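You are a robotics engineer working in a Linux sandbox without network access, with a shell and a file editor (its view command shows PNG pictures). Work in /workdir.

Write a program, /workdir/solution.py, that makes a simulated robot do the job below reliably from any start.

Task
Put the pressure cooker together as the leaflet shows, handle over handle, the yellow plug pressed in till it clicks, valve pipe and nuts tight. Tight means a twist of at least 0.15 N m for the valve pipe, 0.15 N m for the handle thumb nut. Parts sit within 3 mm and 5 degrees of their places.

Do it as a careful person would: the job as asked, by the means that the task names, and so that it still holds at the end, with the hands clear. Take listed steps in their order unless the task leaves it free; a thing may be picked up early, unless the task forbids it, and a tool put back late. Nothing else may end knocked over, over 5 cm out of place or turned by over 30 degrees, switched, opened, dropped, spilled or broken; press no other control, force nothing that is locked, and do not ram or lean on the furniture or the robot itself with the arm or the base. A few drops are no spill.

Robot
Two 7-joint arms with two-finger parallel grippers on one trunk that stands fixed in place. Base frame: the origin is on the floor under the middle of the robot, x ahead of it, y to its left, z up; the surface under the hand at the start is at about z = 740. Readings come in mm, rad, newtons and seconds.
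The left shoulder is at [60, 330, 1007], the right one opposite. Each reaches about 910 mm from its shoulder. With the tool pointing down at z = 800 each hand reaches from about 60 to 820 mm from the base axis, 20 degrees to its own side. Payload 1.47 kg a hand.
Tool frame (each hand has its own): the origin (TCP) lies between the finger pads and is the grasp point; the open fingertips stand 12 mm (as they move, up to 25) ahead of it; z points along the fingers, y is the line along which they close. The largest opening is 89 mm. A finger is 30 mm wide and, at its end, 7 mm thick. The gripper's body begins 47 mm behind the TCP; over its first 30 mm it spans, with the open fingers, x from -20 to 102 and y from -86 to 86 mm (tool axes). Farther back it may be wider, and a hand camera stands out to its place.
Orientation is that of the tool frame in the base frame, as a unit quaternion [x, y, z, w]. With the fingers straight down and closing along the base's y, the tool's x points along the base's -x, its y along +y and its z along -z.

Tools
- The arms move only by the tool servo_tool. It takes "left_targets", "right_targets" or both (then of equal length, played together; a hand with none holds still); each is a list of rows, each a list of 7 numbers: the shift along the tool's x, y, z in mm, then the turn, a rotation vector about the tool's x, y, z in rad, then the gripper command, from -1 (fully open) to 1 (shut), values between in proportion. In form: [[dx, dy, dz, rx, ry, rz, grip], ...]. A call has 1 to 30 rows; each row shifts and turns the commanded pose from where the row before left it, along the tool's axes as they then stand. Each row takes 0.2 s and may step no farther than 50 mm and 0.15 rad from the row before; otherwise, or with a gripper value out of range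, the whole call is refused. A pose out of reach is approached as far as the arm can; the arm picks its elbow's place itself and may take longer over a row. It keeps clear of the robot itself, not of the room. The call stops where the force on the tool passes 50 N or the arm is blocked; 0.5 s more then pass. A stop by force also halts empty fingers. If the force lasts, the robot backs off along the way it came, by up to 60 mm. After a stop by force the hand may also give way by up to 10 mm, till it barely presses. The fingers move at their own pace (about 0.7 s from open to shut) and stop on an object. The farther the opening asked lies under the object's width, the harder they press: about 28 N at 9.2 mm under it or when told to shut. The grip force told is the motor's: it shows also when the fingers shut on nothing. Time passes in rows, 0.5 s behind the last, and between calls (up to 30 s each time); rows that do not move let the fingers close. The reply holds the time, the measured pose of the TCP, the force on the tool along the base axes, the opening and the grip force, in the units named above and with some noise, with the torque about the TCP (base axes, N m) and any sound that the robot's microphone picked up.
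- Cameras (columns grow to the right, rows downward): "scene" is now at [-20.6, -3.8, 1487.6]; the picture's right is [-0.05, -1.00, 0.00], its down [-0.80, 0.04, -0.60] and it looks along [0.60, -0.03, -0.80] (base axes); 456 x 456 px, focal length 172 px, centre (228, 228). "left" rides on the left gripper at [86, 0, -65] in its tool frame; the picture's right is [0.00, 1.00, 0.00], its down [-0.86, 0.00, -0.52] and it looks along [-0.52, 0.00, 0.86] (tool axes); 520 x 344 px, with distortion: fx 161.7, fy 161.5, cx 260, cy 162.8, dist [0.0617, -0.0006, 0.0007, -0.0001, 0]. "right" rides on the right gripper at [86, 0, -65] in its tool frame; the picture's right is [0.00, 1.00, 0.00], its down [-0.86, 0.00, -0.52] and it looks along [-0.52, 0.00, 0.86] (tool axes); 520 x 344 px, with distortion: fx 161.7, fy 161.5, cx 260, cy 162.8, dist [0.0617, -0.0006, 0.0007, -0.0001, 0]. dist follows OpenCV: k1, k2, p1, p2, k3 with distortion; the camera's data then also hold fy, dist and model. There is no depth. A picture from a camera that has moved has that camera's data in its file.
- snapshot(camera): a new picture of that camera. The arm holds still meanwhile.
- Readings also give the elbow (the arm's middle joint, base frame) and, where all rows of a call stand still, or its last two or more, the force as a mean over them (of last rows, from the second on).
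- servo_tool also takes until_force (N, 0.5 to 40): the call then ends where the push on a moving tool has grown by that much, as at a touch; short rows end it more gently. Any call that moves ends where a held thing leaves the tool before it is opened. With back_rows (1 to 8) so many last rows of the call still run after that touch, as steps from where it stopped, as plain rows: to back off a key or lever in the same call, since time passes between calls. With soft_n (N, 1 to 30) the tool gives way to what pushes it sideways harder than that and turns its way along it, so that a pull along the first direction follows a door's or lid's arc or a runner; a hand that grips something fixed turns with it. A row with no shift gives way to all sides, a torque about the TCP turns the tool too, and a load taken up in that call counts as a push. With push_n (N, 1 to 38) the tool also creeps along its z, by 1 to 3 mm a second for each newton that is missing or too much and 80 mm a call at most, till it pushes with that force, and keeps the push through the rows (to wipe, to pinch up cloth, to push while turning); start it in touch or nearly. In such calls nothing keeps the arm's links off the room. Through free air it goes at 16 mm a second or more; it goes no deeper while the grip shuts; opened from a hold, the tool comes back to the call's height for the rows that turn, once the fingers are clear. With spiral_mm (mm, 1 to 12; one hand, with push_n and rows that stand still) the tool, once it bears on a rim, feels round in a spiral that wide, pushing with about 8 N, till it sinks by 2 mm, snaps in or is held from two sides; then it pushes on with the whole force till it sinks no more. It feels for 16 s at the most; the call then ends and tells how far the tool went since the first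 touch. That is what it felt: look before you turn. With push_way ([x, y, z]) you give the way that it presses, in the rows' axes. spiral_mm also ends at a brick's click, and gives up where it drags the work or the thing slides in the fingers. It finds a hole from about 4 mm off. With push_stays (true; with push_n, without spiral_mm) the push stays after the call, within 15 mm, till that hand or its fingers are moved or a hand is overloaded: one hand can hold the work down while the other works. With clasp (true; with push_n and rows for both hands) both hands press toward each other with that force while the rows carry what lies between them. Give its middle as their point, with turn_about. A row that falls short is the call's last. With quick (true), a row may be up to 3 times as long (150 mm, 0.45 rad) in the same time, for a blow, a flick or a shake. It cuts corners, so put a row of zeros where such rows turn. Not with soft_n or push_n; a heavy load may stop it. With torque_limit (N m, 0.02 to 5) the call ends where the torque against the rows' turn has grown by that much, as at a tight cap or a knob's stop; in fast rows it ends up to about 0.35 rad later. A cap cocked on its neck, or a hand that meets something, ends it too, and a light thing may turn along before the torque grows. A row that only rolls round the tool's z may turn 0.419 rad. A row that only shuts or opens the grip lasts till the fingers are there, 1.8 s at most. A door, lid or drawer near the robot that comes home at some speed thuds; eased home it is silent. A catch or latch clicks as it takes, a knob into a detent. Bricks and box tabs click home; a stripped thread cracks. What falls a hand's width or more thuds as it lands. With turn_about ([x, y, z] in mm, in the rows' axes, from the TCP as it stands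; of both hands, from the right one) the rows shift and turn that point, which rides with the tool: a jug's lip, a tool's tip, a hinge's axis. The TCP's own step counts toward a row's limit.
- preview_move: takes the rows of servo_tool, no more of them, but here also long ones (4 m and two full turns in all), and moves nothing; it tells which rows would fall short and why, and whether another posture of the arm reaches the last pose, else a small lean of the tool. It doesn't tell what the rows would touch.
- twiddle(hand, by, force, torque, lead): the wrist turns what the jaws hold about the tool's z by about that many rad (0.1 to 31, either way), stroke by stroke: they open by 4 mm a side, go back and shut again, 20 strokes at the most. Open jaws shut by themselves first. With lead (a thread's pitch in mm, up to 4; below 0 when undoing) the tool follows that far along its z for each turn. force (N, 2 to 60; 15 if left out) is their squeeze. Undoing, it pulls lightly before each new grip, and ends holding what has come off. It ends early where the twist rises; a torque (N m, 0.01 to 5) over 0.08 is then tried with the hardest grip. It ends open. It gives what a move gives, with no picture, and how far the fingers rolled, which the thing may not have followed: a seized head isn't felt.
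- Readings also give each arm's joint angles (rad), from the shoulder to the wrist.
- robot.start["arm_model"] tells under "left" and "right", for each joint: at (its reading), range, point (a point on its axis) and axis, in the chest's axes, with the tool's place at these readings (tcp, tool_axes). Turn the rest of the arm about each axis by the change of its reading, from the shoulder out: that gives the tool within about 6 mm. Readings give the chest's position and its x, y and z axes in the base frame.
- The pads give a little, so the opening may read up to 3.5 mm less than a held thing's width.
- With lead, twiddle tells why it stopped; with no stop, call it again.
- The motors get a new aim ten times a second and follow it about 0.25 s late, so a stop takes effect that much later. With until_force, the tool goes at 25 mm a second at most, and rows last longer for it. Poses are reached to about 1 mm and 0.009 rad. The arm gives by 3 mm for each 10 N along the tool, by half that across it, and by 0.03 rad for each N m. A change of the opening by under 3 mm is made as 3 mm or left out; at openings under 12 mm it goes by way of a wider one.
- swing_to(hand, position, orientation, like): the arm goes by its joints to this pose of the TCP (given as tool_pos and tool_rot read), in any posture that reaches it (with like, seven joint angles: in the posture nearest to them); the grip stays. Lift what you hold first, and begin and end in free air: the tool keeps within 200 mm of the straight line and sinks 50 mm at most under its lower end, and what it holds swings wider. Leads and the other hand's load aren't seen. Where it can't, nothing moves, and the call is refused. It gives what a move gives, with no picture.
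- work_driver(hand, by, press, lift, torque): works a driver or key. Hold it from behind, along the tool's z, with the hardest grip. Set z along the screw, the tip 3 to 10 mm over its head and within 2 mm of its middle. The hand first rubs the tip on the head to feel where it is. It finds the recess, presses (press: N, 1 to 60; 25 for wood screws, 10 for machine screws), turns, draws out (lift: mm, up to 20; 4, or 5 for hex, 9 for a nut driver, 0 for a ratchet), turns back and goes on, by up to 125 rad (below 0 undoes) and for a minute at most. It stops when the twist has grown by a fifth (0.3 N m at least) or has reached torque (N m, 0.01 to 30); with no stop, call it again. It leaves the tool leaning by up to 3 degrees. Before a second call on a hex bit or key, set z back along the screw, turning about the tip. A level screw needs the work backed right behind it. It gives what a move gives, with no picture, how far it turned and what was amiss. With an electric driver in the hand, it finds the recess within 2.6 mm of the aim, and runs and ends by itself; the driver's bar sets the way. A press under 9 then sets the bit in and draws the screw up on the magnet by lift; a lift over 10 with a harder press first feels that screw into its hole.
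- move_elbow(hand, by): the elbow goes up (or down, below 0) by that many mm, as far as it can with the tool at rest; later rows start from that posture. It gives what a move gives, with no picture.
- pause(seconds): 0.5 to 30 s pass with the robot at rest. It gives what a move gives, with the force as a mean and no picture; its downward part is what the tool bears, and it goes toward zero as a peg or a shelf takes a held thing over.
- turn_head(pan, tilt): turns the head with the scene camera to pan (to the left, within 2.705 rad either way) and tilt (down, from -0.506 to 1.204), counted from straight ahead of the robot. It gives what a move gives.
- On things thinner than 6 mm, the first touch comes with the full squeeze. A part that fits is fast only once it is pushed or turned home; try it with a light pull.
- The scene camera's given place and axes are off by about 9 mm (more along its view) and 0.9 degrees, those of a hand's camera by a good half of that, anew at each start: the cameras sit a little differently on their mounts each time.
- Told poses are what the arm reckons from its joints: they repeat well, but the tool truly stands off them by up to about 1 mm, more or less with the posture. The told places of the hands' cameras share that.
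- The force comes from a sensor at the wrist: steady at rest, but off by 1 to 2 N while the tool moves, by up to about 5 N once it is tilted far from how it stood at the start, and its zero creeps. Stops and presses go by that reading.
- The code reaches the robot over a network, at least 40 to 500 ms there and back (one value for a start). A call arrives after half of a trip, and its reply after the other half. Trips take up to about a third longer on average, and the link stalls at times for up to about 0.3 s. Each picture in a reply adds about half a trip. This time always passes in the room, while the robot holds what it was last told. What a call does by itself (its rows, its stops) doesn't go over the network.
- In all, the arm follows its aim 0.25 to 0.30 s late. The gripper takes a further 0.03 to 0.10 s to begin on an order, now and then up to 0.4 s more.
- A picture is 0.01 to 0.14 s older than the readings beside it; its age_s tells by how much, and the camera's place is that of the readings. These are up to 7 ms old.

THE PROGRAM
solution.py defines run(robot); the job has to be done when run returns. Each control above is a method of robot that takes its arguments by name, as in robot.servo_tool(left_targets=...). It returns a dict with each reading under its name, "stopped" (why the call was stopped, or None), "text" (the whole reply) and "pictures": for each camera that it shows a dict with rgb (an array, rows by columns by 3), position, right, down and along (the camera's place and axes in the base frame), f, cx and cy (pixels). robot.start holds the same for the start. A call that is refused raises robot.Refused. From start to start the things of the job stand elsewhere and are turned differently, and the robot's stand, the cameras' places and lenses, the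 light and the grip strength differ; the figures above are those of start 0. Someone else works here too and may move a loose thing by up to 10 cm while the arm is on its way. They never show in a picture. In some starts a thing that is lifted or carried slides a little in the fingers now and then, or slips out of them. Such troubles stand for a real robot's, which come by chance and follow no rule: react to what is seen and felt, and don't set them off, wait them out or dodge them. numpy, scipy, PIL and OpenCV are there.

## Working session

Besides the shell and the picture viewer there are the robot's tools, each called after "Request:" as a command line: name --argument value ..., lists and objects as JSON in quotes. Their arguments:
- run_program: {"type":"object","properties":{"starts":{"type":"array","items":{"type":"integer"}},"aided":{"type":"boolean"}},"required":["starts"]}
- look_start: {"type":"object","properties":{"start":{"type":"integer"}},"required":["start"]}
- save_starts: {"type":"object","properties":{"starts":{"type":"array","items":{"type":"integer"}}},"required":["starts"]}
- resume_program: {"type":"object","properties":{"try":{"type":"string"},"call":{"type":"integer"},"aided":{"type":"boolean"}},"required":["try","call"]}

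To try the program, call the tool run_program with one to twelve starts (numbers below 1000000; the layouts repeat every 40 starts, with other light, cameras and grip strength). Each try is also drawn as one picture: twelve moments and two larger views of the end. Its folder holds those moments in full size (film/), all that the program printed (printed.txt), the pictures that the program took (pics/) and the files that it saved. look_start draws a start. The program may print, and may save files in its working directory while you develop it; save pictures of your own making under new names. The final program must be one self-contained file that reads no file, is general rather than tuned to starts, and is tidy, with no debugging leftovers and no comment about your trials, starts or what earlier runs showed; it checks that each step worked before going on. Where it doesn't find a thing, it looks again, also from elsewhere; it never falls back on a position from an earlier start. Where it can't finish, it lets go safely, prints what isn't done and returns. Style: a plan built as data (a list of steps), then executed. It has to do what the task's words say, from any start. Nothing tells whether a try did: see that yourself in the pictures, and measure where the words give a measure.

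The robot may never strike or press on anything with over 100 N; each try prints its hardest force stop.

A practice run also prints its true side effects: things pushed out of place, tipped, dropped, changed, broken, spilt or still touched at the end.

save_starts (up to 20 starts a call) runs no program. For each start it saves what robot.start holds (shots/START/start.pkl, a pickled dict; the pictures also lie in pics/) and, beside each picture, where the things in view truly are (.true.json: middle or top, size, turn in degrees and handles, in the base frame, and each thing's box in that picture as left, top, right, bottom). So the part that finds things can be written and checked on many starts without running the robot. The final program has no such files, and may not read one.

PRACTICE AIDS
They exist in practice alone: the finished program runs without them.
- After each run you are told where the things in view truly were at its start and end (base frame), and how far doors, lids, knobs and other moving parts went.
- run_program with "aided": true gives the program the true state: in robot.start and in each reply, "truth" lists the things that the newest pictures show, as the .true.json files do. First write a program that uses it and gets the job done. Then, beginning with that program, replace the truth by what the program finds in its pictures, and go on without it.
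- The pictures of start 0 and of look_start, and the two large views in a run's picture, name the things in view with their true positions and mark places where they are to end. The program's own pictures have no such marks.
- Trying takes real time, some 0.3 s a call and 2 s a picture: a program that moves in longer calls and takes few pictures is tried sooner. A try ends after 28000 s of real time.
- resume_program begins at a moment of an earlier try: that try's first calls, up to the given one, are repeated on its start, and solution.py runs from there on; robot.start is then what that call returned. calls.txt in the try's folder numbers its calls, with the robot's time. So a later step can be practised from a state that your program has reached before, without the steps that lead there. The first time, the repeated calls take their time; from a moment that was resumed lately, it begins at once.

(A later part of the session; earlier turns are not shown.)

```bash
cd /workdir && cat src/b_solids.py src/c_view.py
```

```text
# ---------------------------------------------------------------- solids

SKIN = 0.1


def slab(start, way, low, high):
    """The stretch of start + t * way, for t from 0 to 1, that lies between low and high."""
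    way = np.where(np.abs(way) < 1e-9, 1e-9, way)
    a, b = (low + SKIN - start) / way, (high - SKIN - start) / way
    return np.maximum(np.minimum(a, b), 0), np.minimum(np.maximum(a, b), 1)


def segment(a, b):
    """Points along a straight edge, and their tangents."""
    count = int(np.clip(norm(b - a) / 1.6, 1, 24))
    share = (np.arange(count)[:, None] + 0.5) / count
    return a + share * (b - a), np.tile(unit(b - a), (count, 1))


def circle(centre, radius):
    """Points round a level circle, and their tangents."""
    a = np.linspace(0, 2 * np.pi, int(np.clip(4 * radius, 20, 120)), endpoint=False)
    out = np.stack([np.cos(a), np.sin(a), 0 * a], 1)
    return centre + radius * out, np.cross(Z, out)


def distance(excess):
    """The signed distance to a solid, from how far points lie beyond each of its bounds."""
    return norm(np.maximum(excess, 0), axis=-1) + np.minimum(excess.max(-1), 0)


class Tube(namedtuple("Tube", "inner outer low high x", defaults=(0.0,))):
    """An upright tube or rod, with its axis at (x, 0)."""

    def hides(self, pts, eye):
        way = eye - pts
        t0, t1 = slab(pts[..., 2], way[..., 2], self.low, self.high)
        start, way = pts[..., :2] - (self.x, 0), way[..., :2]
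        nearest = np.clip(-(start * way).sum(-1) / ((way * way).sum(-1) + 1e-9), t0, t1)
        r0, r1, least = (norm(start + way * t[..., None], axis=-1) for t in (t0, t1, nearest))
        return (t0 < t1) & (least < self.outer - SKIN) & (np.maximum(r0, r1) > self.inner + SKIN)

    def gap(self, pts):
        r = norm(pts[:, :2] - (self.x, 0), axis=1)
        return distance(np.stack([np.maximum(r - self.outer, self.inner - r if self.inner else -self.outer),
                                  np.maximum(self.low - pts[:, 2], pts[:, 2] - self.high)], 1))

    def moved(self, x, z):
        return Tube(self.inner, self.outer, self.low + z, self.high + z, self.x + x)

    def edges(self, eye):
        """Its circles, and its sides as seen from eye."""
        axis = X * self.x
        found = [circle(axis + Z * z, r) for r in (self.inner, self.outer) if r for z in (self.low, self.high)]
        gap = norm((eye - axis)[:2])
        if gap > 1.2 * self.outer:
            for side in (-1, 1):
                foot = axis + self.outer * toward(heading(eye - axis) + side * np.arccos(self.outer / gap))
                found.append(segment(foot + Z * self.low, foot + Z * self.high))
        return found


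class Box(namedtuple("Box", "x0 x1 y0 y1 low high")):
    def hides(self, pts, eye):
        t0, t1 = slab(pts, eye - pts, np.array(self[::2]), np.array(self[1::2]))
        return t0.max(-1) < t1.min(-1)

    def gap(self, pts):
        return distance(np.maximum(np.array(self[::2]) - pts, pts - np.array(self[1::2])))

    def moved(self, x, z):
        return Box(*(np.array(self) + (x, x, 0, 0, z, z)))

    def edges(self, eye):
        xs, ys, zs = self[:2], self[2:4], self[4:]
        return ([segment(vec(xs[0], y, z), vec(xs[1], y, z)) for y in ys for z in zs]
                + [segment(vec(x, ys[0], z), vec(x, ys[1], z)) for x in xs for z in zs]
                + [segment(vec(x, y, zs[0]), vec(x, y, zs[1])) for x in xs for y in ys])


def hidden(solids, pose, pts, eye):
    """Which of the points the solids at pose hide from eye."""
    back = pose.inverse()
    pts, eye = back @ pts, back @ eye
    return np.any([solid.hides(pts, eye) for solid in solids], 0)


@lru_cache(maxsize=256)
def wireframe(solids):
    return np.concatenate([pts for solid in solids for pts, _ in solid.edges(vec(1000, 0, 0))])


def separation(solids, pose, others, other_pose, far=40.0):
    """The distance between two groups of solids, up to far; below zero where they overlap."""
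    least, there = far, pose.inverse() @ other_pose
    for these, those, placed in ((solids, others, there), (others, solids, there.inverse())):
        pts, bounds = placed @ wireframe(those), wireframe(these)
        pts = pts[((pts > bounds.min(0) - far) & (pts < bounds.max(0) + far)).all(1)]
        if len(pts):
            least = min(least, *(solid.gap(pts).min() for solid in these))
    return float(least)


# ---------------------------------------------------------------- the robot's hand

FULL_OPENING = 88.8
FINGER = 15.0  # half a finger's width
CAMERA_AXES = turn([-0.4260, -0.4259, 1.5285])
CAMERAS = {"left": Pose((86.1, 0.7, -65.5), CAMERA_AXES), "right": Pose((87.0, -0.85, -65.7), CAMERA_AXES)}
CAMERA_AND_WRIST = (Box(25, 102, -25, 25, -110, -47), Box(-45, 50, -55, 55, -260, -105))


def tip_length(opening):
    """How far the fingertips stand ahead of the TCP at this opening."""
    return float(np.interp(opening, [0, 11, 22, 36, 53, 71, 89], [24.5, 25.0, 24.9, 24.2, 22.1, 18.1, 12.0]))


def hand_solids(opening, margin=0.0):
    """Boxes round the fingers and the gripper's body, in the tool frame."""
    half, tip, wide = round(opening) / 2, tip_length(round(opening)), FINGER + margin
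    boxes = [Box(-22, 30, -86, 86, -105, -47 + margin)]
    for side in (-1, 1):
        boxes += [Box(-wide, wide, *sorted((side * (half + 0.5), side * (half + 8 + margin))), -50, tip),
                  Box(-wide - 3, wide + 5, *sorted((side * (half + 2), side * (half + 45))), -50, tip - 33)]
    return tuple(boxes)


# ---------------------------------------------------------------- the things
# Each has its origin under its middle. Pot, lid and handle have theirs on the
# cooker's axis, with x along the handles.

TABLE = 740.0
TRAY_FLOOR, TRAY_RIM, STAND = 4.0, 12.0, 8.0
FLANGE, LIP, LID_SEAT = 117.0, 123.0, 113.3
BOSS_TOP, STEM_TOP = 35.6, 47.0
SOCKET_X, SOCKET_TOP = -50.0, 29.3
BRACKET_TOP, STUD_TOP, STUDS_X = 17.0, 42.0, (94.0, 136.0)
TAB_TOP = 12.0
WASHER_STAND = vec(75, 35, 0)


def yellow(rgb, table):
    r, g, b = np.moveaxis(rgb, -1, 0)
    glint = (g > 1.25 * table[1]) & (g - b > 2 * np.abs(r - g) + 26)
    return glint | (g - b > 0.33 * (g + b) + 4)


def blue(rgb, table):
    return rgb[..., 2] - rgb[..., 0] > 0.14 * (rgb[..., 2] + rgb[..., 0]) + 8


def black(rgb, table):
    red, _, blue_share = np.moveaxis(rgb / table, -1, 0)
    return (red < 0.52) & (blue_share > red * np.interp(red, (0.3, 0.42), (0.8, 1.06))) & (blue_share < 0.95) & ~blue(rgb, table)


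@dataclass(frozen=True, eq=False)
class Kind:
    """A kind of thing. The solids in the slice telling have this tint.

    Small round parts are held with the fingertips at the height hold.
    """
    name: str
    solids: tuple
    tint: object = None
    hold: float = 0.0
    telling: slice = field(default_factory=lambda: slice(None))

    @property
    def body(self):
        """The thickest of its solids."""
        return max(self.solids, key=lambda solid: solid.outer)

    @property
    def width(self):
        return 2 * self.body.outer

    @property
    def height(self):
        return max(solid.high for solid in self.solids)


def tray_rims(half):
    return (Box(-150, 150, -half, 3 - half, TRAY_FLOOR, TRAY_RIM), Box(-150, 150, half - 3, half, TRAY_FLOOR, TRAY_RIM),
            Box(-165, -162, -100, 100, TRAY_FLOOR, TRAY_RIM), Box(162, 165, -100, 100, TRAY_FLOOR, TRAY_RIM))


TRAYS = Kind("tray of the gasket", tray_rims(115)), Kind("tray of the lid", tray_rims(120))
RESTS = Kind("rests", (Box(66, 84, 26, 44, 0, TRAY_FLOOR + STAND),
                       *(Box(x - 10, x + 10, y - 10, y + 10, 0, 20) for x in (-13, 113) for y in (-63, 63))))
POT = Kind("pot", (Tube(80, 83.3, 0, LIP), Tube(83.3, 94.3, FLANGE - 3, FLANGE),
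                   Box(83, 150, -12, 12, 98, 111), Box(150, 234, -13.7, 13.7, 98, 129.5)), black, telling=slice(3, 4))
GASKET = Kind("gasket", (Tube(85.7, 93.4, 0, 8),))
LID = Kind("lid", (Tube(0, 99.2, 0, 13.5), Tube(0, 96.5, 13.5, 16.5), Tube(0, 14, 22, BOSS_TOP),
                   Tube(0, 3.9, BOSS_TOP, STEM_TOP - 1), Tube(5.6, 8.6, 20, SOCKET_TOP, SOCKET_X),
                   Box(80.3, 145.9, -13, 13, 14.5, BRACKET_TOP),
                   *(Tube(0, 2.8, BRACKET_TOP, STUD_TOP - 0.5, x) for x in STUDS_X)))
HANDLE = Kind("handle", (Box(82.3, 150, -13.8, 13.8, 0, TAB_TOP), Box(150, 234, -13, 13, 0, 17),
                         *(Tube(3.55, 3.6, TAB_TOP - 0.01, TAB_TOP, x) for x in STUDS_X)), black, telling=slice(1))
PLUG = Kind("plug", (Tube(0, 4.7, 0, 8), Tube(0, 7.9, 8, 19.5)), yellow, 10.0)
WASHER = Kind("washer", (Tube(4.3, 10.9, 0, 3),), blue, -0.5)
PIPE = Kind("valve pipe", (Tube(0, 10.9, 0, 13.7), Tube(0, 3.3, 13.7, 29.3)), yellow, 4.0)
WEIGHT = Kind("weight", (Tube(0, 13.9, 0, 16), Tube(0, 13.8, 16, 24.5)), black, 10.0, slice(1, None))
NUT = Kind("nut", (Tube(0, 6.8, 0, 5), Tube(3, 10.5, 5, 16)), black, 8.0)
SMALL = (PLUG, WASHER, PIPE, WEIGHT, NUT)


@dataclass(eq=False)
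class Thing:
    """A thing at a pose, with the solids of what has been mounted on it."""
    kind: Kind
    pose: Pose
    mounted: tuple = ()
    inspected: bool = False

    @property
    def solids(self):
        return self.kind.solids + self.mounted

    @property
    def middle(self):
        pts = wireframe(self.kind.solids)
        return self.pose @ ((pts.min(0) + pts.max(0)) / 2)

# ---------------------------------------------------------------- pictures

def sample(image, uv, how=cv2.INTER_LINEAR):
    """The image's values at the pixel places uv, of any shape; zero outside."""
    flat = np.nan_to_num(uv, nan=-99).astype(np.float32).reshape(-1, 2)
    count = len(flat)
    flat = np.concatenate([flat, np.zeros((-count % 1024, 2), np.float32)]).reshape(-1, 1024, 2)
    got = cv2.remap(image, flat, None, how)
    return got.reshape(-1, *image.shape[2:])[:count].reshape(*uv.shape[:-1], *image.shape[2:])


class View:
    """One picture with its camera. mount corrects the told pose of the camera."""

    def __init__(self, picture, mount=np.zeros(6), side=None, opening=FULL_OPENING):
        axes = np.stack([picture[key] for key in ("right", "down", "along")], 1)
        self.told = Pose(picture["position"], Rotation.from_matrix(axes).as_matrix())
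        self.camera = self.told.nudged(mount)
        self.focal = vec(picture["f"], picture.get("fy", picture["f"]))
        self.centre = vec(picture["cx"], picture["cy"]) - 0.5
        self.dist = picture.get("dist", np.zeros(5))
        self.rgb = picture["rgb"].astype(np.float32)
        self.grounds, self.masks = {}, {}
        self.tool = self.told @ CAMERAS[side].inverse() if side else None
        self.covers = [(hand_solids(opening, 2.0), self.tool)] if side else []

    def shows(self, pts, covers=()):
        """Which points lie in the picture, with neither the hand nor one of the covers before them."""
        uv = np.nan_to_num(self.project(pts), nan=-1)
        seen = ((uv > 3) & (uv < np.array(self.rgb.shape[1::-1]) - 4)).all(-1)
        for solids, pose in (*self.covers, *covers):
            seen &= ~hidden(solids, pose, pts, self.camera.p)
        return seen

    def project(self, pts):
        local = self.camera.inverse() @ pts
        depth = np.where(local[..., 2] > 5, local[..., 2], np.nan)
        x, y = local[..., 0] / depth, local[..., 1] / depth
        k1, k2, p1, p2, k3 = self.dist
        r2 = np.minimum(x * x + y * y, 8)
        k = 1 + r2 * (k1 + r2 * (k2 + r2 * k3))
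        bent = np.stack([x * k + 2 * p1 * x * y + p2 * (r2 + 2 * x * x),
                         y * k + 2 * p2 * x * y + p1 * (r2 + 2 * y * y)], -1)
        return bent * self.focal + self.centre

    def outline(self, solids, pose, covers=()):
        """The edges of the solids at pose that show here: points and tangents in their own frame."""
        eye = pose.inverse() @ self.camera.p
        pts, tangents = map(np.concatenate, zip(*[edge for solid in solids for edge in solid.edges(eye)]))
        seen = self.shows(pose @ pts, [(solids, pose), *covers])
        return pts[seen], tangents[seen]

    def sparse_outline(self, solids, pose, covers, count):
        """The outline thinned to count points at most, and a weight that falls to zero as little of it shows."""
        pts, tangents = self.outline(solids, pose, covers)
        weight = (len(pts) >= 10) * len(pts) / (len(pts) + 0.08 * len(wireframe(solids)))
        return pts[::1 + len(pts) // count], tangents[::1 + len(pts) // count], weight

    def normals(self, pose, pts, tangents):
        """Where the points of an outline lie in the picture, and its normals there."""
        uv = self.project(pose @ pts)
        along = unit(self.project(pose @ (pts + 0.2 * tangents)) - uv)
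        return uv, along[..., ::-1] * (1, -1)

    def snap(self, uv, normals, reach):
        """The clearest edge along each normal within reach pixels: its offset and its strength."""
        offsets = np.arange(-reach - 0.5, reach + 0.51, 0.25)
        across = uv[:, None] + normals[:, None] * offsets[:, None]
        side = normals[:, None, ::-1] * (0.7, -0.7)
        profile = sum(sample(self.rgb, across + k * side, cv2.INTER_CUBIC) for k in (-1, 0, 1)) / 3
        slope = norm(profile[:, 4:] - profile[:, :-4], axis=-1)
        offsets = offsets[2:-2]
        peaks = (slope[:, 1:-1] >= slope[:, :-2]) & (slope[:, 1:-1] > slope[:, 2:])
        merit = peaks * np.sqrt(slope[:, 1:-1]) * np.exp(-0.5 * (offsets[1:-1] / reach) ** 2)
        best, rows = merit.argmax(1) + 1, np.arange(len(uv))
        a, b, c = (slope[rows, best + k] for k in (-1, 0, 1))
        fine = np.clip(0.5 * (a - c) / np.minimum(a - 2 * b + c, -1e-6), -0.5, 0.5)
        return offsets[best] + 0.25 * fine, b * peaks.any(1)

    def rays(self, uv):
        """Unit rays through the pixel places, in the camera's axes."""
        bent = (uv - self.centre) / self.focal
        flat = cv2.undistortPointsIter(bent.reshape(-1, 1, 2).astype(float), np.eye(3), np.asarray(self.dist, float), None, None,
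                                       (cv2.TERM_CRITERIA_COUNT, 30, 0)).reshape(-1, 2)
        return unit(np.c_[flat, np.ones(len(flat))])

    def on_level(self, uv, z):
        """Where the rays through the pixel places meet the height z."""
        rays = self.rays(uv) @ self.camera.R.T
        return self.camera.p + rays * ((z - self.camera.p[2]) / np.minimum(rays[:, 2:], -1e-3))

    def ground(self, z):
        """For each pixel, where its ray meets the height z."""
        if z not in self.grounds:
            shape = self.rgb.shape
            self.grounds[z] = self.on_level(np.indices(shape[:2])[::-1].reshape(2, -1).T, z).reshape(shape)
        return self.grounds[z]

    def clarity(self, uv, normals):
        """From 0 to 1: how clearly an edge with this normal runs through each pixel place."""
        if not hasattr(self, "tensor"):
            smooth = cv2.GaussianBlur(self.rgb, (0, 0), 0.7)
            gx, gy = (cv2.Sobel(smooth, -1, *axis, scale=1 / 8) for axis in ((1, 0), (0, 1)))
            self.tensor = np.stack([(gx * gx).sum(2), (gx * gy).sum(2), (gy * gy).sum(2)], -1)
        xx, xy, yy = np.moveaxis(sample(self.tensor, uv), -1, 0)
        nx, ny = normals[..., 0], normals[..., 1]
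        across = np.maximum(xx * nx * nx + 2 * xy * nx * ny + yy * ny * ny, 0)
        slope = np.maximum(np.sqrt(across) - 1.2 * np.sqrt(np.maximum(xx + yy - across, 0)), 0)
        return slope / (slope + 12)


def search(view, solids, poses, span, step, covers=(), count=400):
    """Of the poses, each shifted level by up to span, the one whose edges show best; and how well."""
    ticks = np.arange(-span, span + step / 2, step)
    shifts = np.stack([*np.meshgrid(ticks, ticks), np.zeros((len(ticks),) * 2)], -1).reshape(-1, 3)
    best = (0.0, poses[0])
    for pose in poses:
        pts, tangents, weight = view.sparse_outline(solids, pose, covers, count)
        if weight:
            normals = view.normals(pose, pts, tangents)[1]
            scores = weight * view.clarity(view.project((pose @ pts) + shifts[:, None]), normals).mean(1)
            if scores.max() > best[0]:
                best = (float(scores.max()), pose.shifted(shifts[scores.argmax()]))
    return best[::-1]


TURNS = degrees(-180, 179.5, 0.5).reshape(-1, 12)


def score_turns(view, solids, pose, covers):
    """How well the edges of the solids show when pose is turned about its z by each of TURNS."""
    scores = np.zeros(TURNS.shape)
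    for row, angles in zip(scores, TURNS):
        pts, tangents, weight = view.sparse_outline(solids, pose @ upright(np.zeros(3), angles.mean()), covers, 300)
        if weight:
            turns = turn(angles[:, None] * Z).transpose(0, 2, 1)
            row += weight * view.clarity(*view.normals(pose, pts @ turns, tangents @ turns)).mean(1)
    return scores


LEVEL = vec(5, 5, 0, 0, 0, 0)
LEVEL_TURNED = vec(5, 5, 0, 0, 0, 0.2)
LOOSE = vec(5, 5, 3, 0.05, 0.05, 0.2)


def fit(views, solids, pose, freedom, reaches=(2.5, 1.8, 1.3), covers=(), axes=np.eye(3), pivot=np.zeros(3)):
    """Move the solids onto their edges in the views.

    freedom is how far they may shift along and turn about the axes, round pivot.
    Returns the pose and the share of the edge points that found an edge.
    """
    free, start, amounts, share = freedom > 0, pose, np.zeros(np.count_nonzero(freedom)), 0.0
    frame = Pose(start @ pivot, axes)

    def placed(values):
        change = np.zeros(6)
        change[free] = values * freedom[free]
        return frame.nudged(change) @ frame.inverse() @ start

    for reach in reaches:
        matches = []
        for view in views:
            pts, tangents = view.outline(solids, pose, covers)
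            if len(pts):
                uv, normals = view.normals(pose, pts, tangents)
                offsets, strength = view.snap(uv, normals, reach)
                matches.append((view, pts, uv + normals * offsets[:, None], normals, strength))
        if sum(len(match[1]) for match in matches) < 10:
            return pose, 0.0
        strength = np.concatenate([match[4] for match in matches])

        def gaps(values):
            at = placed(values)
            return np.nan_to_num(np.concatenate([((view.project(at @ pts) - goal) * normals).sum(1)
                                                 for view, pts, goal, normals, _ in matches]))

        amounts = least_squares(lambda values: np.r_[gaps(values) * strength / (strength + 15), 0.3 * values],
                                amounts, loss="cauchy", f_scale=reach / 5, diff_step=1e-4, max_nfev=15).x
        pose = placed(amounts)
        share = float(np.mean((np.abs(gaps(amounts)) < 0.8) & (strength > 6)))
    return pose, share
```

```bash
cd /workdir && cat src/d_ring.py src/e_find.py src/dbg.py lg.sh tmp/x0.py tmp/ed.py; cat dev.py
```

```text
# ---------------------------------------------------------------- the gasket as a gauge

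def redness(rgb):
    r, g, b = np.moveaxis(rgb, -1, 0)
    return (r - g - np.maximum(g - b, 0)) / (r + 12)


def ring_rim(view, guess):
    """Rays, in the camera's axes, through the outer rim of the red ring that lies near guess."""
    red = (redness(cv2.GaussianBlur(view.rgb, (0, 0), 0.7)) > 0.2).astype(np.uint8)
    contours = [c[::2, 0] for c in cv2.findContours(red, cv2.RETR_LIST, cv2.CHAIN_APPROX_NONE)[0] if len(c) > 40]
    if not contours:
        return np.zeros((0, 3))
    uv = np.concatenate(contours).astype(float)
    soft = cv2.GaussianBlur(red.astype(np.float32), (0, 0), 1.2)
    normals = -unit(np.stack([sample(cv2.Sobel(soft, -1, *axis), uv) for axis in ((1, 0), (0, 1))], 1))
    offsets, strength = view.snap(uv + 0.7 * normals, normals, 1.5)
    uv += (offsets[:, None] + 0.7) * normals
    here, beyond = (view.on_level(uv + k * normals, guess[2] + 6) for k in (0, 1))
    radial = (here - guess) * (1, 1, 0)
    good = ((np.abs(norm(radial, axis=1) - 93) < 22) & ((unit(beyond - here) * unit(radial)).sum(1) > 0.3)
            & (strength > 8) & view.shows(here) & view.shows(here + 6 * unit(radial)))
    return view.rays(uv[good])


def rim_gaps(camera, rays, ring):
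    """By how many pixels each ray misses the outer rim of the gasket at pose ring."""
    corner, local = 2.0, ring.inverse() @ camera
    ways = rays @ local.R.T
    sink = np.minimum(ways[:, 2:], -0.02)
    low, high = (norm((local.p + ways * (z - local.p[2]) / sink)[:, :2], axis=1) for z in (corner, 8 - corner))
    gap = (np.minimum(low, high) - (93.55 - corner)) / np.hypot(1, (high - low) / (8 - 2 * corner)) - corner
    return gap * 160 * sink[:, 0] / (4 - local.p[2])


def solve_mount(views, guess):
    """The camera's true seat on the hand, from views of the gasket lying near guess.

    Returns the correction, the gasket's place, and the worst view's misfit in pixels.
    """
    rims = [ring_rim(view, guess) for view in views]
    if min(map(len, rims)) < 30:
        return np.zeros(6), guess, np.inf
    scale = vec(5, 5, 5, 0.01, 0.01, 0.01, 50, 50, 0.2)

    def gaps(x):
        ring = Pose(vec(x[6], x[7], 0) + guess)
        return [rim_gaps(view.told.nudged(x[:6]), rim, ring) + x[8] for view, rim in zip(views, rims)]

    x = np.zeros(9)
    for width in (3, 0.3):
        x = least_squares(lambda x: np.concatenate([*gaps(x), 0.3 * x / scale]), x,
                          loss="cauchy", f_scale=width, x_scale=scale).x
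    return x[:6], guess + vec(x[6], x[7], 0), max(float(np.median(np.abs(gap))) for gap in gaps(x))


def fit_ring(view, guess, tilting=False):
    """The gasket's pose near the pose guess, and its misfit in pixels."""
    rim = ring_rim(view, guess.p)
    if len(rim) < 30:
        return guess, np.inf
    freedom = vec(20, 20, 10, 0.2, 0.2, 0) if tilting else vec(20, 20, 0, 0, 0, 0)
    x = np.zeros(6)
    for width in (3, 0.3):
        x = least_squares(lambda x: np.r_[rim_gaps(view.camera, rim, guess.nudged(x * freedom)), 0.2 * x], x,
                          loss="cauchy", f_scale=width).x
    pose = guess.nudged(x * freedom)
    return pose, float(np.median(np.abs(rim_gaps(view.camera, rim, pose))))



# ---------------------------------------------------------------- finding things in pictures

WORK_AREA = vec(340, -640), vec(930, 680)


def in_work_area(pts):
    return ((pts[..., :2] > WORK_AREA[0]) & (pts[..., :2] < WORK_AREA[1])).all(-1)


def tinted(view, tint):
    """Which pixels have this tint."""
    if tint not in view.masks:
        on_table = in_work_area(view.ground(TABLE + 8))
        view.masks[tint] = tint(cv2.GaussianBlur(view.rgb, (0, 0), 0.7), np.median(view.rgb[on_table | ~on_table.any()], 0))
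    return view.masks[tint]


def coverage(view, kind, pose):
    """The share of the thing's silhouette at pose that has its tint."""
    solids = kind.solids[kind.telling]
    uv = np.maximum(np.nan_to_num(view.project(pose @ wireframe(solids))), 0).astype(int)
    (left, top), (right, bottom) = uv.min(0), uv.max(0) + 2
    inside = hidden(solids, pose, view.ground(TABLE - 5)[top:bottom, left:right], view.camera.p)
    return float(tinted(view, kind.tint)[top:bottom, left:right][inside].sum() / max(inside.sum(), 40))


def blobs(view, tint, areas, covers=()):
    """The pixel places of each patch of this tint that shows whole and would cover such an area of the table."""
    ground = view.ground(TABLE + 8)
    on_table = in_work_area(ground)
    mask = cv2.morphologyEx(tinted(view, tint).astype(np.uint8), cv2.MORPH_CLOSE, np.ones((3, 3)))
    count, labels = cv2.connectedComponents(mask)
    footprint = np.abs(np.cross(*np.gradient(ground, axis=(0, 1)))[..., 2])
    sizes = np.bincount(labels.ravel(), footprint.ravel())
    patches = [labels == k for k in range(1, count) if areas[0] < sizes[k] < areas[1]]
    return [np.argwhere(patch)[:, ::-1] for patch in patches
            if on_table[patch].all() and view.shows(ground[patch], covers).mean() > 0.97]


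def resting(kind, axes):
    """The pose with these axes in which a small part rests over the origin."""
    pts = wireframe(kind.solids) @ axes.T
    low, high = pts.min(0), pts.max(0)
    return Pose(-vec(*(low + high)[:2] / 2, low[2]), axes)


@lru_cache
def attitudes(kind):
    """The ways a small part can rest: standing, on its head, on its side or, the pipe, tipped onto its stem."""
    if kind.height < kind.body.outer:
        return [Pose()]
    sides = [turn(Z * yaw) @ turn(Y * rad(tilt)) for tilt in ((90, 116) if kind is PIPE else (90,)) for yaw in degrees(0, 345, 15)]
    return [resting(kind, axes) for axes in (np.eye(3), turn(X * np.pi), *sides)]


def match_shape(view, blob, floor, kind):
    """The attitude in which the part covers the blob best: how well, from 0 to 1, and its pose."""
    centre = view.on_level(blob.mean(0)[None], floor + kind.height / 2)[0]
    margin = int(2200 / (view.camera.p[2] - floor))
    low, high = blob.min(0) - margin, blob.max(0) + margin + 1
    seen = np.zeros(high - low, bool)
    seen[tuple((blob - low).T)] = True
    far = view.on_level(np.argwhere(seen | True) + low, floor - 1)
    seen, best = seen.ravel(), (0.0, None)
    for rank, attitude in enumerate(attitudes(kind)):
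        pose = attitude.shifted((centre[0], centre[1], floor))
        drawn = hidden(kind.solids[kind.telling], pose, far, view.camera.p)
        if drawn.any():
            pose = pose.shifted(0.92 * (far[seen].mean(0) - far[drawn].mean(0)))
            drawn = hidden(kind.solids[kind.telling], pose, far, view.camera.p)
            overlap = (drawn & seen).sum() / (drawn | seen).sum() - 0.04 * (rank > 0) - 0.1 * (rank == 1)
            best = max(best, (overlap, pose), key=lambda match: match[0])
    return best


def small_parts(view, floor_at, covers, within):
    """The small parts that lie within this distance of the camera's foot."""
    found = []
    for tint in (yellow, blue, black):
        for blob in blobs(view, tint, (110, 1500), covers):
            p = view.on_level(blob.mean(0)[None], TABLE + 12)[0]
            if norm((p - view.camera.p)[:2]) < within:
                overlap, pose, kind = max(((*match_shape(view, blob, floor_at(p), kind), kind)
                                           for kind in SMALL if kind.tint is tint), key=lambda match: match[0])
                if overlap > 0.55:
                    found.append(Thing(kind, pose))
    return found


def spot_gasket(view, z):
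    """Where most red pixels lie on a circle of the gasket's size, and the share of it that they cover."""
    ground = view.ground(z + 6)
    red = ground[in_work_area(ground) & (redness(view.rgb) > 0.25)][:, :2]
    if len(red) < 50:
        return None, 0.0
    rim = circle(np.zeros(3), 89.5)[0][:, :2]
    centres = (red[::1 + len(red) // 400, None] + rim).reshape(-1, 2)
    votes, xs, ys = np.histogram2d(*centres.T, [np.arange(a, b, 4) for a, b in zip(*WORK_AREA)])
    i, j = np.unravel_index(cv2.GaussianBlur(votes, (0, 0), 1).argmax(), votes.shape)
    centre = vec(xs[i] + 2, ys[j] + 2, z)
    return Pose(centre), float(np.mean(norm(rim[:, None] + centre[:2] - red, axis=-1).min(1) < 6))


def on_axis(solids):
    return tuple(solid for solid in solids if isinstance(solid, Tube) and not solid.x)


def spot_turn(view, thing, pose, covers=(), bias=0.0):
    """The pose turned about its axis so that what is off the thing's axis shows best, and how well it does.

    bias is the score by which a far turn has to beat those near the present one.
    """
    boxes = tuple(solid for solid in thing.solids if isinstance(solid, Box))
    rods = [tuple(solid for solid in thing.solids if isinstance(solid, Tube) and side * solid.x > 0) for side in (-1, 1)]
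    covers = [(on_axis(thing.solids), pose), *covers]
    scores = np.mean([score_turns(view, group, pose, covers) for group in (boxes, *rods) if group], 0)
    if thing.kind.tint:
        scores *= [[0.3 + 0.7 * coverage(view, thing.kind, pose @ upright(np.zeros(3), angle))] for angle in TURNS.mean(1)]
    choice = np.argmax(scores + bias * (np.abs(TURNS) < 0.14))
    return pose @ upright(np.zeros(3), TURNS.flat[choice]), float(scores.flat[choice])


def spot_round(view, kind, z, covers=()):
    """The pose of the pot or lid whose rim and handle show best, and how well."""
    rim = kind.solids[:2]
    places = [Pose((x, y, z)) for x in np.arange(480, 861, 95.0) for y in np.arange(-240, 561, 100.0)]
    pose, score = search(view, rim, places, 50, 3, covers, 60)
    return spot_turn(view, Thing(kind, pose), search(view, rim, [pose], 4, 1, covers)[0], covers)[0], score


def spot_handle(view, floor_at, covers=()):
    """The pose of the long black bar, with its holes where they show, and how well it fits."""
    best = (None, 0.0)
    for blob in blobs(view, black, (2500, 8000), covers):
        pts = view.on_level(blob.astype(float), floor_at(view.on_level(blob.mean(0)[None], TABLE + 12)[0]) + 12)
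        along = np.linalg.svd(pts - pts.mean(0), full_matrices=False)[2][0]
        ends = np.percentile((pts - pts.mean(0)) @ along, (0.5, 99.5))
        middle = pts.mean(0) + along * ends.mean() - Z * 12
        ways = []
        for way in (along, -along):
            pose = search(view, HANDLE.solids, [upright(middle - 158 * way, heading(way))], 5, 1, covers)[0]
            pose, share = fit([view], HANDLE.solids, pose, LEVEL_TURNED, covers=covers, pivot=X * 158)
            holes, plain = (sample(view.rgb, view.project(pose @ np.array([(x, 0, TAB_TOP - 1) for x in xs])))
                            for xs in (STUDS_X, (108, 122)))
            ways.append((norm(holes - plain, axis=1).sum(), pose, share))
        if abs(np.ptp(ends) - 152) < 25:
            best = max(best, max(ways, key=lambda way: way[0])[1:], key=lambda found: found[1])
    return best


def spot_tray(view, kind, near, span, covers):
    """The pose of the tray whose middle lies within span of near."""
    poses = [upright((near[0], near[1], TABLE), yaw) for yaw in degrees(-24, 24, 2)]
    pose = search(view, kind.solids, poses, span, min(4, span / 6), covers, 70)[0]
    return fit([view], kind.solids, pose, LEVEL_TURNED, covers=covers)[0]



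# ======================================================= development only
import pickle, re, time, functools, traceback
np.set_printoptions(precision=1,suppress=True,linewidth=200)
SHORT={'small pressure cooker pot':'pot','lid gasket':'gasket','small pressure cooker lid':'lid','valve washer':'washer','valve weight':'weight','lid handle':'handle','safety plug':'plug','valve pipe':'pipe','handle thumb nut':'nut'}
LOG=open('log.txt','w'); STATE={'n':0,'job':None,'depth':0,'truth':[]}
def log(*a):
    j=STATE['job']; t=j.arms['left'].readings.get('t',0) if j else 0
    print(f"{t:6.1f}"+' '*(1+STATE['depth']),*a,file=LOG,flush=True)
def pp(P): return f"{P.p.round(1).tolist()} y{np.degrees(P.yaw):.1f} t{np.degrees(P.tilt):.0f}"
def show(v):
    if isinstance(v,Pose): return pp(v)
    if isinstance(v,Arm): return v.side
    if isinstance(v,Thing): return v.kind.name+' '+pp(v.pose)
    if isinstance(v,Kind): return v.name
    if isinstance(v,View): return f"#{getattr(v,'n','?')}"
    if type(v).__name__=='Seat': return 'seat '+v.kind.name
    if isinstance(v,list) and len(v)>1: return '[..]'
    if isinstance(v,(tuple,list)): return '('+', '.join(map(show,v))+')'
    if isinstance(v,(float,np.floating)): return f"{v:.2f}"
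    if isinstance(v,dict): return 'reply'
    return str(v)
def trace(cls,*names):
    for name in names:
        if not hasattr(cls,name): continue
        def make(f,name):
            @functools.wraps(f)
            def g(self,*a,**k):
                log('>',name,*map(show,a)); STATE['depth']+=1
                try: r=f(self,*a,**k)
                except Exception as e:
                    STATE['depth']-=1; log('!',name,repr(e)); raise
                STATE['depth']-=1
                if r is not None: log('<',name,show(r))
                return r
            return g
        setattr(cls,name,make(getattr(cls,name),name))
def _look(self):
    r=self.robot.snapshot(camera=self.side); p=dict(r['pictures'][self.side]); STATE['n']+=1; n=STATE['n']
    p.update(opening=self.opening,tool=(self.tool.p,self.tool.R),mount=self.mount,side=self.side)
    j=STATE['job']; p['things']=[(t.kind.name,t.pose.p,t.pose.R,[tuple(s) for s in t.mounted]) for t in j.things]; p['fitted']=[k.name for k in j.fitted]
    p['load']=j.load and (j.load.thing.kind.name,j.load.held.p,j.load.held.R); p['joints']=self.read('joint angles')
    p['where']=[f.name for f in traceback.extract_stack() if f.name not in('g','_look','run','_run')][-4:]
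    pickle.dump((p,r.get('truth')),open(f'v{n:03d}.pkl','wb')); STATE['truth']=r.get('truth') or []
    v=View(p,self.mount,self.side,self.opening); v.n=n
    near=[f"{SHORT[t['name']]}{[int(c) for c in t['centre']]}y{t['yaw']:.0f}t{t['tilt']:.0f}" for t in STATE['truth'] if t['name'] in SHORT and norm(vec(*t['centre'])-self.tool.p)<120]
    log(f'look #{n}',self.side,pp(self.tool),'w',self.opening,'|',' '.join(near).replace(', ',','))
    return v
Arm.look=_look
_call=Arm.call
def _logged(self,name,**o):
    r=_call(self,name,**o); opts={k:v for k,v in o.items() if 'targets' not in k} if name!='swing_to' else 'swung'
    if name!='pause' and (opts or any(f.name=='tighten' for f in traceback.extract_stack()[-8:]) and self.grip>.9 or r['stopped'] or r.get('heard') or STATE.get('grip')!=(self.side,self.grip)):
        log('.',self.side,opts,self.tool.p,'F',self.read('force'),'Tz',self.read('wrist_torque')[2],'w',self.opening,(r['stopped'] or '')[:70],('HEARD '+str(r['heard'])) if r.get('heard') else '')
    STATE['grip']=(self.side,self.grip)
    return r
Arm.call=_logged
_fit=fit
def fit(*a,**k):
    r=_fit(*a,**k)
    if traceback.extract_stack(limit=2)[0].name!='spot_handle': log('fit',pp(r[0]),f'share {r[1]:.2f}')
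    return r
_fit_ring=fit_ring
def fit_ring(*a,**k):
    r=_fit_ring(*a,**k); log('fit_ring',pp(r[0]),f'misfit {r[1]:.2f}'); return r
_small=small_parts
def small_parts(*a,**k):
    r=_small(*a,**k); log('small',' '.join(f"{t.kind.name}{t.middle.round(1).tolist()}t{np.degrees(t.pose.tilt):.0f}" for t in r)); return r
_coverage=coverage
def coverage(*a,**k):
    r=_coverage(*a,**k)
    if a[1] is not POT: log(f'coverage {r:.2f}')
    return r
trace(Job,'survey','find','gauge','take','shift','insert','sight','recover','feel_top','tighten','run_down','hold_handles','nudge_gasket','line_up','drag','lay_down','bears')
trace(Arm,'swing')
_spot_turn=spot_turn
def spot_turn(*a,**k):
    r=_spot_turn(*a,**k); log(f'spot_turn {np.degrees(r[0].yaw):.0f} score {r[1]:.2f}'); return r
_init=Job.__init__
def _job(self,robot): _init(self,robot); STATE['job']=self
Job.__init__=_job
ALL_SEATS=[PLUG_SEAT,WASHER_SEAT,PIPE_SEAT,WEIGHT_SEAT,HANDLE_SEAT,*NUT_SEATS]
def _step(name,f):
    def g(job,*a):
        log('=====',name); STATE['depth']=0
        pickle.dump(dict(things=[(t.kind.name,t.pose.p,t.pose.R,[tuple(s) for s in t.mounted]) for t in job.things],fitted=[k.name for k in job.fitted],mounts={s:a.mount for s,a in job.arms.items()},begun=[ALL_SEATS.index(s) for s in job.begun],t=job.arms['left'].readings.get('t',0)),open(f"state_{[s[0] for s in PLAN].index(name)+STATE.get('first',0)}.pkl",'wb'))
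        try: return f(job,*a)
        except Exception as e:
            log('!!!!!',name,repr(e)); raise
    return g
PLAN[:]=[(s[0],_step(s[0],s[1]),*s[2:]) for s in PLAN]
def resume(folder,index):
    """continue from the saved state before plan step index"""
    st=pickle.load(open(f'/workdir/runs/{folder}/state_{index}.pkl','rb')); del PLAN[:index]; STATE['first']=index
    kinds={k.name:k for k in (*TRAYS,RESTS,POT,GASKET,LID,HANDLE,*SMALL)}
    def _job(self,robot):
        if 'left_tool_pos' not in robot.start: robot.start.update(robot.pause(seconds=.5))
        _init(self,robot); STATE['job']=self
        self.things=[Thing(kinds[n],Pose(p,R),tuple((Tube if len(s)==5 else Box)(*s) for s in m)) for n,p,R,m in st['things']]
        self.fitted=[kinds[n] for n in st['fitted']]; self.begun={ALL_SEATS[i] for i in st['begun']}
        for s,a in self.arms.items(): a.mount=st['mounts'][s]; a.grip=float(np.clip(1-2*a.opening/88.8,-1,1))
    Job.__init__=_job
#!/bin/bash
# lg.sh run start from to [grep -v pattern]
sed -n "/$3/,/$4/p" /workdir/runs/$(printf %03d $1)_start$2/log.txt | grep -v "${5:-^$}" | sed -e 's/stopped in row \([0-9]*\) ([a-z]* hand): the \([a-z]*\).*\(HEARD.*\)/S\1 \2 \3/; s/stopped in row \([0-9]*\) ([a-z]* hand): the \([a-z]*\).*/S\1 \2/; s/  */ /g; s/, /,/g; s/{}//; s/until_force/uf/; s/torque_limit/tl/;'"s/'//g" | cut -c1-${W:-170}

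def sub(path,a,b,cnt=1):
    path='/workdir/src/'+path; s=open(path).read(); assert a in s,(path,a); open(path,'w').write(s.replace(a,b,cnt))
def between(path,a,b,new):
    path='/workdir/src/'+path; s=open(path).read(); i=s.index(a); j=s.index(b,i) if b else len(s); open(path,'w').write(s[:i]+new+s[j:])
B,C,D,E,A,N,H,P,ZP='b_solids.py c_view.py d_ring.py e_find.py m_arm.py n_bench.py o_hands.py p_steps.py z_plan.py'.split()
import glob,pickle,json,sys,os
for f in sorted(glob.glob('/workdir/src/[a-z]_*.py')): exec(compile(open(f).read(),f,'exec'))
from PIL import Image
np.set_printoptions(precision=2,suppress=True,linewidth=160)
def pic(path):
    if path.endswith('.pkl'): return pickle.load(open(path,'rb'))[0]
    d=json.load(open(path[:-4]+'.json')); d={k:(np.array(v) if isinstance(v,list) else v) for k,v in d.items()}
    d['rgb']=np.array(Image.open(path).convert('RGB')); return d
def draw(view,items,centre=None,half=None,size=600,gain=1.0,flip=True):
    """items: list of (solids,pose[,others]) or arrays of 3D points"""
    P=[]
    for it in items:
        if isinstance(it,np.ndarray): P.append(view.project(it.reshape(-1,3)))
        else:
            pts,_=view.outline(*it); P.append(view.project(it[1]@pts))
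    A=np.concatenate(P) if P else np.zeros((0,2))
    if centre is None: c=(np.nanmin(A,0)+np.nanmax(A,0))/2
    else: c=view.project(np.array(centre,float)) if len(centre)==3 else np.array(centre,float)
    if half is None: half=np.nanmax(np.abs(A-c))*1.15+4
    s=size/(2*half)*(-1 if flip else 1)
    M=np.array([[s,0,size/2-s*c[0]],[0,s,size/2-s*c[1]]])
    im=np.clip(255*(np.clip(cv2.warpAffine(view.rgb,M,(size,size),flags=cv2.INTER_CUBIC),0,255)/255)**(1/gain),0,255).astype(np.uint8)
    for k,a in enumerate(P):
        for q in a:
            if np.isfinite(q).all(): cv2.circle(im,tuple(np.round((M[:,:2]@q+M[:,2])*16).astype(int).clip(-99999,99999).tolist()),18,[(0,255,0),(255,0,255),(0,255,255)][k%3],-1,cv2.LINE_AA,4)
    return im
def sheet(ims,cols,out='/workdir/tmp/m.png'):
    h=max(i.shape[0] for i in ims); w=max(i.shape[1] for i in ims)
    W=np.zeros((h*((len(ims)+cols-1)//cols),w*cols,3),np.uint8)
    for i,im in enumerate(ims): W[(i//cols)*h:(i//cols)*h+im.shape[0],(i%cols)*w:(i%cols)*w+im.shape[1]]=im
    Image.fromarray(W).save(out)
def gfit(pics,model,x0,reaches=(4,3,2,1.5,1.5),prior=None,mount=None,verbose=True):
    """model(x)->list of (solids,pose); mount(x)->6 vector. shapes may depend on x."""
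    x=np.array(x0,float)
    for reach in reaches:
        obs=[]
        for p in pics:
            v=View(p,mount(x))
            for k,(solids,pose) in enumerate(model(x)):
                eye=pose.inverse()@v.camera.p
                pts,tg=map(np.concatenate,zip(*[e for s in solids for e in s.edges(eye)]))
                keep=v.shows(pose@pts,[(solids,pose)])
                if keep.sum()<3: continue
                uv,n=v.normals(pose,pts[keep],tg[keep]); off,st=v.snap(uv,n,reach)
                J=[]
                for i in range(len(x)):
                    y=x.copy(); y[i]+=1e-4; s2,p2=model(y)[k]
                    q=np.concatenate([e[0] for s in s2 for e in s.edges(eye)])
                    J.append(((View(p,mount(y)).project(p2@q[keep])-uv)*n).sum(1)/1e-4 if len(q)==len(pts) else np.zeros(len(uv)))
                obs.append((np.array(J).T,off,np.sqrt(st/(st+25))))
        J,off,w=map(np.concatenate,zip(*obs)); ok=np.isfinite(J).all(1); J,off,w=J[ok],off[ok],w[ok]
        pr=np.array(prior,float)
        r=least_squares(lambda d:np.r_[w*(J@d-off),(x+d-x0)/pr*.3],np.zeros(len(x)),loss='cauchy',f_scale=reach/6)
        x=x+r.x
    if verbose: print('n',len(off),'med',np.median(np.abs(J@r.x-off)).round(2))
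    return x

def view(path,mount=np.zeros(6),side=None):
    p=pic(path); return View(p,p.get('mount',mount),p.get('side',side),p.get('opening',88.8))
KINDS={k.name:k for k in (*TRAYS,RESTS,POT,GASKET,LID,HANDLE,*SMALL)}
def vw(run,s,n):
    p,t=pickle.load(open(f'/workdir/runs/{run:03d}_start{s}/v{n:03d}.pkl','rb'))
    v=View(p,p['mount'],p['side'],p['opening']); v.p=p; v.truth=t or []; v.arm_tool=Pose(*p['tool'])
    v.things=[Thing(KINDS[n],Pose(q,R),tuple((Tube if len(s)==5 else Box)(*s) for s in m)) for n,q,R,m in p['things']]
    return v
FULL={'pot':'small pressure cooker pot','gasket':'lid gasket','lid':'small pressure cooker lid','washer':'valve washer','weight':'valve weight','handle':'lid handle','plug':'safety plug','valve pipe':'valve pipe','nut':'handle thumb nut'}
def tr(v,kind): return [t for t in v.truth if t['name']==FULL[kind.name]]
def tpose(v,kind):
    t=tr(v,kind)
    if not t: return None
    t=t[0]; a=rad(t['yaw']); off={'pot':(70.5,65),'lid':(23.5,23.5),'handle':(158,9),'gasket':(0,4)}[kind.name]
    return upright(vec(*t['centre'])-off[0]*toward(a)-Z*off[1],a)
def pp(P): return f"{P.p.round(1).tolist()} y{np.degrees(P.yaw):.1f} t{np.degrees(P.tilt):.0f}"
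class FakeRobot:
    def __init__(s,start): s.start=start
def job_at(run,s,index=None,n=None):
    j=Job(FakeRobot(pickle.load(open(f'/workdir/shots/{s%40}/start.pkl','rb')) if os.path.exists(f'/workdir/shots/{s%40}/start.pkl') else pickle.load(open('/workdir/shots/0/start.pkl','rb'))))
    st=pickle.load(open(f'/workdir/runs/{run:03d}_start{s}/state_{index}.pkl','rb')) if n is None else vw(run,s,n).p
    j.things=[Thing(KINDS[n],Pose(q,R),tuple((Tube if len(s)==5 else Box)(*s) for s in m)) for n,q,R,m in st['things']]
    j.fitted=[KINDS[n] for n in st['fitted']]; return j
```

```bash
cd /workdir && ./lg.sh 35 17 "===== set the plug" "!!!!!" "fit \|coverage\|spot_turn" | head -70; cat runs/035_start17/printed.txt | head -20
```

```text
 184.6 ===== set the plug in its socket
 184.6 > bears seat plug
 184.6 < bears False
 184.6 > sight right seat plug
 187.8 look #33 right [504.5,-96.2,951.4] y29.1 t180 w 20.0 | 
 187.8 < sight [564.0,-63.1,874.6] y119.4 t0
 187.8 > find plug
 192.8 look #34 right [615.9,-419.6,823.2] y-0.1 t180 w 20.0 | pipe[685,-420,759]y-90t0
 192.8 small valve pipe[684.5,-420.2,758.6]t0 washer[689.9,-350.5,753.5]t0
 197.5 look #35 right [440.6,-484.0,820.6] y-0.1 t180 w 20.0 | plug[511,-482,752]y-135t90 nut[510,-445,752]y-90t0
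 197.5 small plug[510.6,-482.1,751.9]t90 nut[509.5,-444.9,752.0]t0 weight[505.0,-390.9,756.2]t0
 197.5 < find plug [517.3,-488.8,751.9] y135.4 t90
 200.1 look #36 right [442.6,-445.8,821.6] y-0.1 t180 w 20.0 | weight[505,-390,757]y145t0 plug[511,-482,752]y-135t90 nut[510,-445,752]y-90t0
 200.1 small plug[510.5,-482.5,751.9]t90 nut[509.6,-445.0,752.0]t0 weight[505.0,-390.3,756.2]t0 nut[477.9,-335.6,752.0]t0
 200.1 > shift right nut [509.9,-444.9,744.0] y0.0 t0 ([505.9,-438.0,768.9] y-60.0 t180,31.00,21.00)
 200.1 > take right nut [509.9,-444.9,744.0] y0.0 t0 ([505.9,-438.0,768.9] y-60.0 t180,31.00,21.00)
 203.2 . right  [ 442.6 -445.8 821.8] F [-0.7 -0.3 -0.1] Tz 0.0 w 30.7 
 206.8 look #37 right [506.1,-437.1,800.5] y-59.6 t180 w 30.7 | weight[505,-390,757]y145t0 plug[511,-482,752]y-135t90 nut[478,-336,752]y-171t0 nut[510,-445,752]y-90t0
 209.1 . right {uf: 5} [ 505.8 -437.9 772.5] F [-0.6 -0.3 -0.2] Tz 0.0 w 30.7 
 211.1 . right {uf: 4} [ 505.7 -437.7 768.8] F [-0.2 -0.7 0.1] Tz 0.0 w 30.7 
 212.3 . right  [ 505.8 -437.8 769.3] F [-0.5 -0.7 1. ] Tz -0.01 w 21.8 
 212.3 < take [8.1,0.0,25.3] y-60.2 t180
 213.6 > lay_down [568.6,-402.4,744.0] y30.0 t0
 219.6 . right {uf: 3} [ 562.2 -398.2 769.2] F [-0.9 -0.8 -0.1] Tz 0.0 w 21.8 S13 force
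 220.6 . right  [ 562.3 -398.2 769.1] F [-0.7 -0.7 -0.2] Tz 0.0 w 30.7 
 221.6 > find plug
 225.7 look #38 right [442.5,-483.5,821.1] y-0.2 t180 w 30.7 | plug[511,-482,752]y-135t90
 225.7 small plug[510.7,-482.1,751.9]t90 weight[505.4,-390.7,756.2]t0
 225.7 < find plug [517.4,-488.7,751.9] y134.2 t90
 228.6 look #39 right [438.8,-391.8,825.4] y-0.1 t180 w 30.7 | weight[505,-390,757]y145t0 nut[478,-336,752]y-171t0
 228.6 small plug[510.4,-483.0,751.9]t90 weight[505.2,-389.9,756.2]t0 nut[477.2,-335.4,752.0]t0
 228.6 > shift right weight [504.4,-389.9,744.0] y0.0 t0 ([496.4,-389.9,768.6] y-0.0 t180,37.80,27.80)
 228.6 > take right weight [504.4,-389.9,744.0] y0.0 t0 ([496.4,-389.9,768.6] y-0.0 t180,37.80,27.80)
 231.0 . right  [ 438.8 -391.7 825.4] F [-0.6 -0.5 -0.1] Tz -0.01 w 37.7 
 233.2 look #40 right [496.5,-388.6,799.9] y0.0 t180 w 37.7 | weight[505,-390,757]y145t0 plug[511,-482,752]y-135t90 nut[478,-336,752]y-171t0 nut[569,-402,752]y-60t0
 235.4 . right {uf: 5} [ 496.4 -389.3 771.5] F [-0.6 -0.5 0. ] Tz -0.01 w 37.7 
 240.7 . right {uf: 4} [ 496.3 -390.1 769.1] F [-0.6 -0.3 0.2] Tz -0.01 w 37.7 
 241.7 . right  [ 496.6 -390.4 769. ] F [-0.2 -1.5 2.3] Tz -0.01 w 28.1 
 241.7 < take [7.8,0.0,25.0] y-0.1 t180
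 242.9 > lay_down [492.6,-402.4,744.0] y90.0 t0
 250.7 . right {uf: 3} [ 493.3 -410.1 768.9] F [-1.1 -0.7 0. ] Tz -0.02 w 28.1 S13 force
 251.7 . right  [ 493.3 -410.1 768.9] F [-0.6 -0.4 -0.2] Tz -0.01 w 38.1 
 252.8 > find plug
 256.9 look #41 right [443.5,-483.4,820.8] y-0.1 t180 w 38.1 | weight[493,-402,757]y-125t0 plug[510,-481,752]y-135t90
 256.9 small plug[510.3,-481.1,751.9]t90 weight[493.1,-402.1,756.2]t0
 256.9 < find plug [517.0,-487.5,751.9] y135.8 t90
 259.7 look #42 right [425.9,-403.1,825.2] y0.1 t180 w 38.1 | weight[493,-402,757]y-125t0 nut[479,-334,752]y-171t0
 259.7 small plug[509.8,-481.8,751.9]t90 weight[492.8,-401.8,756.2]t0 nut[478.0,-333.8,752.0]t0
 259.7 > shift right weight [492.1,-401.8,744.0] y0.0 t0 ([484.1,-401.8,768.6] y-0.0 t180,37.80,27.80)
 259.7 > take right weight [492.1,-401.8,744.0] y0.0 t0 ([484.1,-401.8,768.6] y-0.0 t180,37.80,27.80)
 264.4 look #43 right [484.3,-400.4,801.3] y0.2 t180 w 38.1 | weight[493,-402,757]y-125t0 plug[510,-481,752]y-135t90 nut[479,-334,752]y-171t0 nut[570,-401,752]y-60t0
 266.5 . right {uf: 5} [ 484.5 -401.7 771.7] F [-0.5 -0.5 -0.4] Tz -0.01 w 38.1 
 268.4 . right {uf: 4} [ 484.1 -401.5 768.4] F [-0.6 -0.5 -0.2] Tz -0.01 w 38.1 
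 269.4 . right  [ 483.6 -401.5 768.9] F [-0.7 -0.2 -0.2] Tz -0.01 w 28.1 
 269.4 < take [8.5,0.0,24.9] y-0.2 t180
 270.6 > lay_down [492.6,-402.4,744.0] y90.0 t0
 278.0 . right {uf: 3} [ 492.8 -411.2 769.1] F [-0.2 -0.9 -0.8] Tz -0.01 w 28.1 S13 force
 279.4 . right  [ 492.7 -411.2 769.1] F [-0.1 -1. -0.6] Tz -0.01 w 38.1 
 280.5 > find plug
 284.6 look #44 right [442.9,-483.1,820.4] y0.2 t180 w 38.1 | weight[493,-402,757]y-35t0 plug[510,-481,752]y-135t90
 284.6 small plug[510.3,-480.9,751.9]t90 weight[493.1,-402.3,756.2]t0
 284.6 < find plug [516.9,-487.6,751.9] y134.1 t90
 287.2 look #45 right [425.7,-403.3,825.6] y0.2 t180 w 38.1 | weight[493,-402,757]y-35t0 nut[479,-334,752]y-171t0
 287.2 small plug[510.0,-481.9,751.9]t90 weight[492.7,-401.7,756.2]t0 nut[478.1,-333.7,752.0]t0
 287.2 > shift right weight [492.1,-401.8,744.0] y0.0 t0 ([484.1,-401.8,768.6] y-0.0 t180,37.80,27.80)
 287.2 > take right weight [492.1,-401.8,744.0] y0.0 t0 ([484.1,-401.8,768.6] y-0.0 t180,37.80,27.80)
 291.9 look #46 right [484.5,-401.8,800.4] y-0.2 t180 w 38.1 | weight[493,-402,757]y-35t0 plug[510,-481,752]y-135t90 nut[479,-334,752]y-171t0 nut[570,-401,752]y-60t0
 294.1 . right {uf: 5} [ 483.6 -402.2 771.7] F [-0.5 -0.4 -0.1] Tz -0.02 w 38.1 
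 297.6 . right {uf: 4} [ 483.7 -402.1 769.1] F [-0.9 -0.4 0. ] Tz -0.01 w 38.1 
 298.6 . right  [ 483.7 -401.9 769.2] F [-0.9 -0.2 -0.1] Tz -0.01 w 27.8 
stand the pot within reach: the pot is no longer where it was seen
set the plug in its socket: the plug could not be taken up
set the plug in its socket: the plug could not be taken up
set the plug in its socket: the plug could not be taken up
set the plug in its socket: the plug could not be taken up
set the plug in its socket: the plug could not be taken up
set the plug in its socket: the plug could not be taken up
Not done: set the plug in its socket; press the plug home; put the washer on; screw the valve pipe tight; turn the lid back over the pot's handle; put the weight on; put the lid handle on; screw the inner thumb nut tight; screw the outer thumb nut tight; square handle over handle
```

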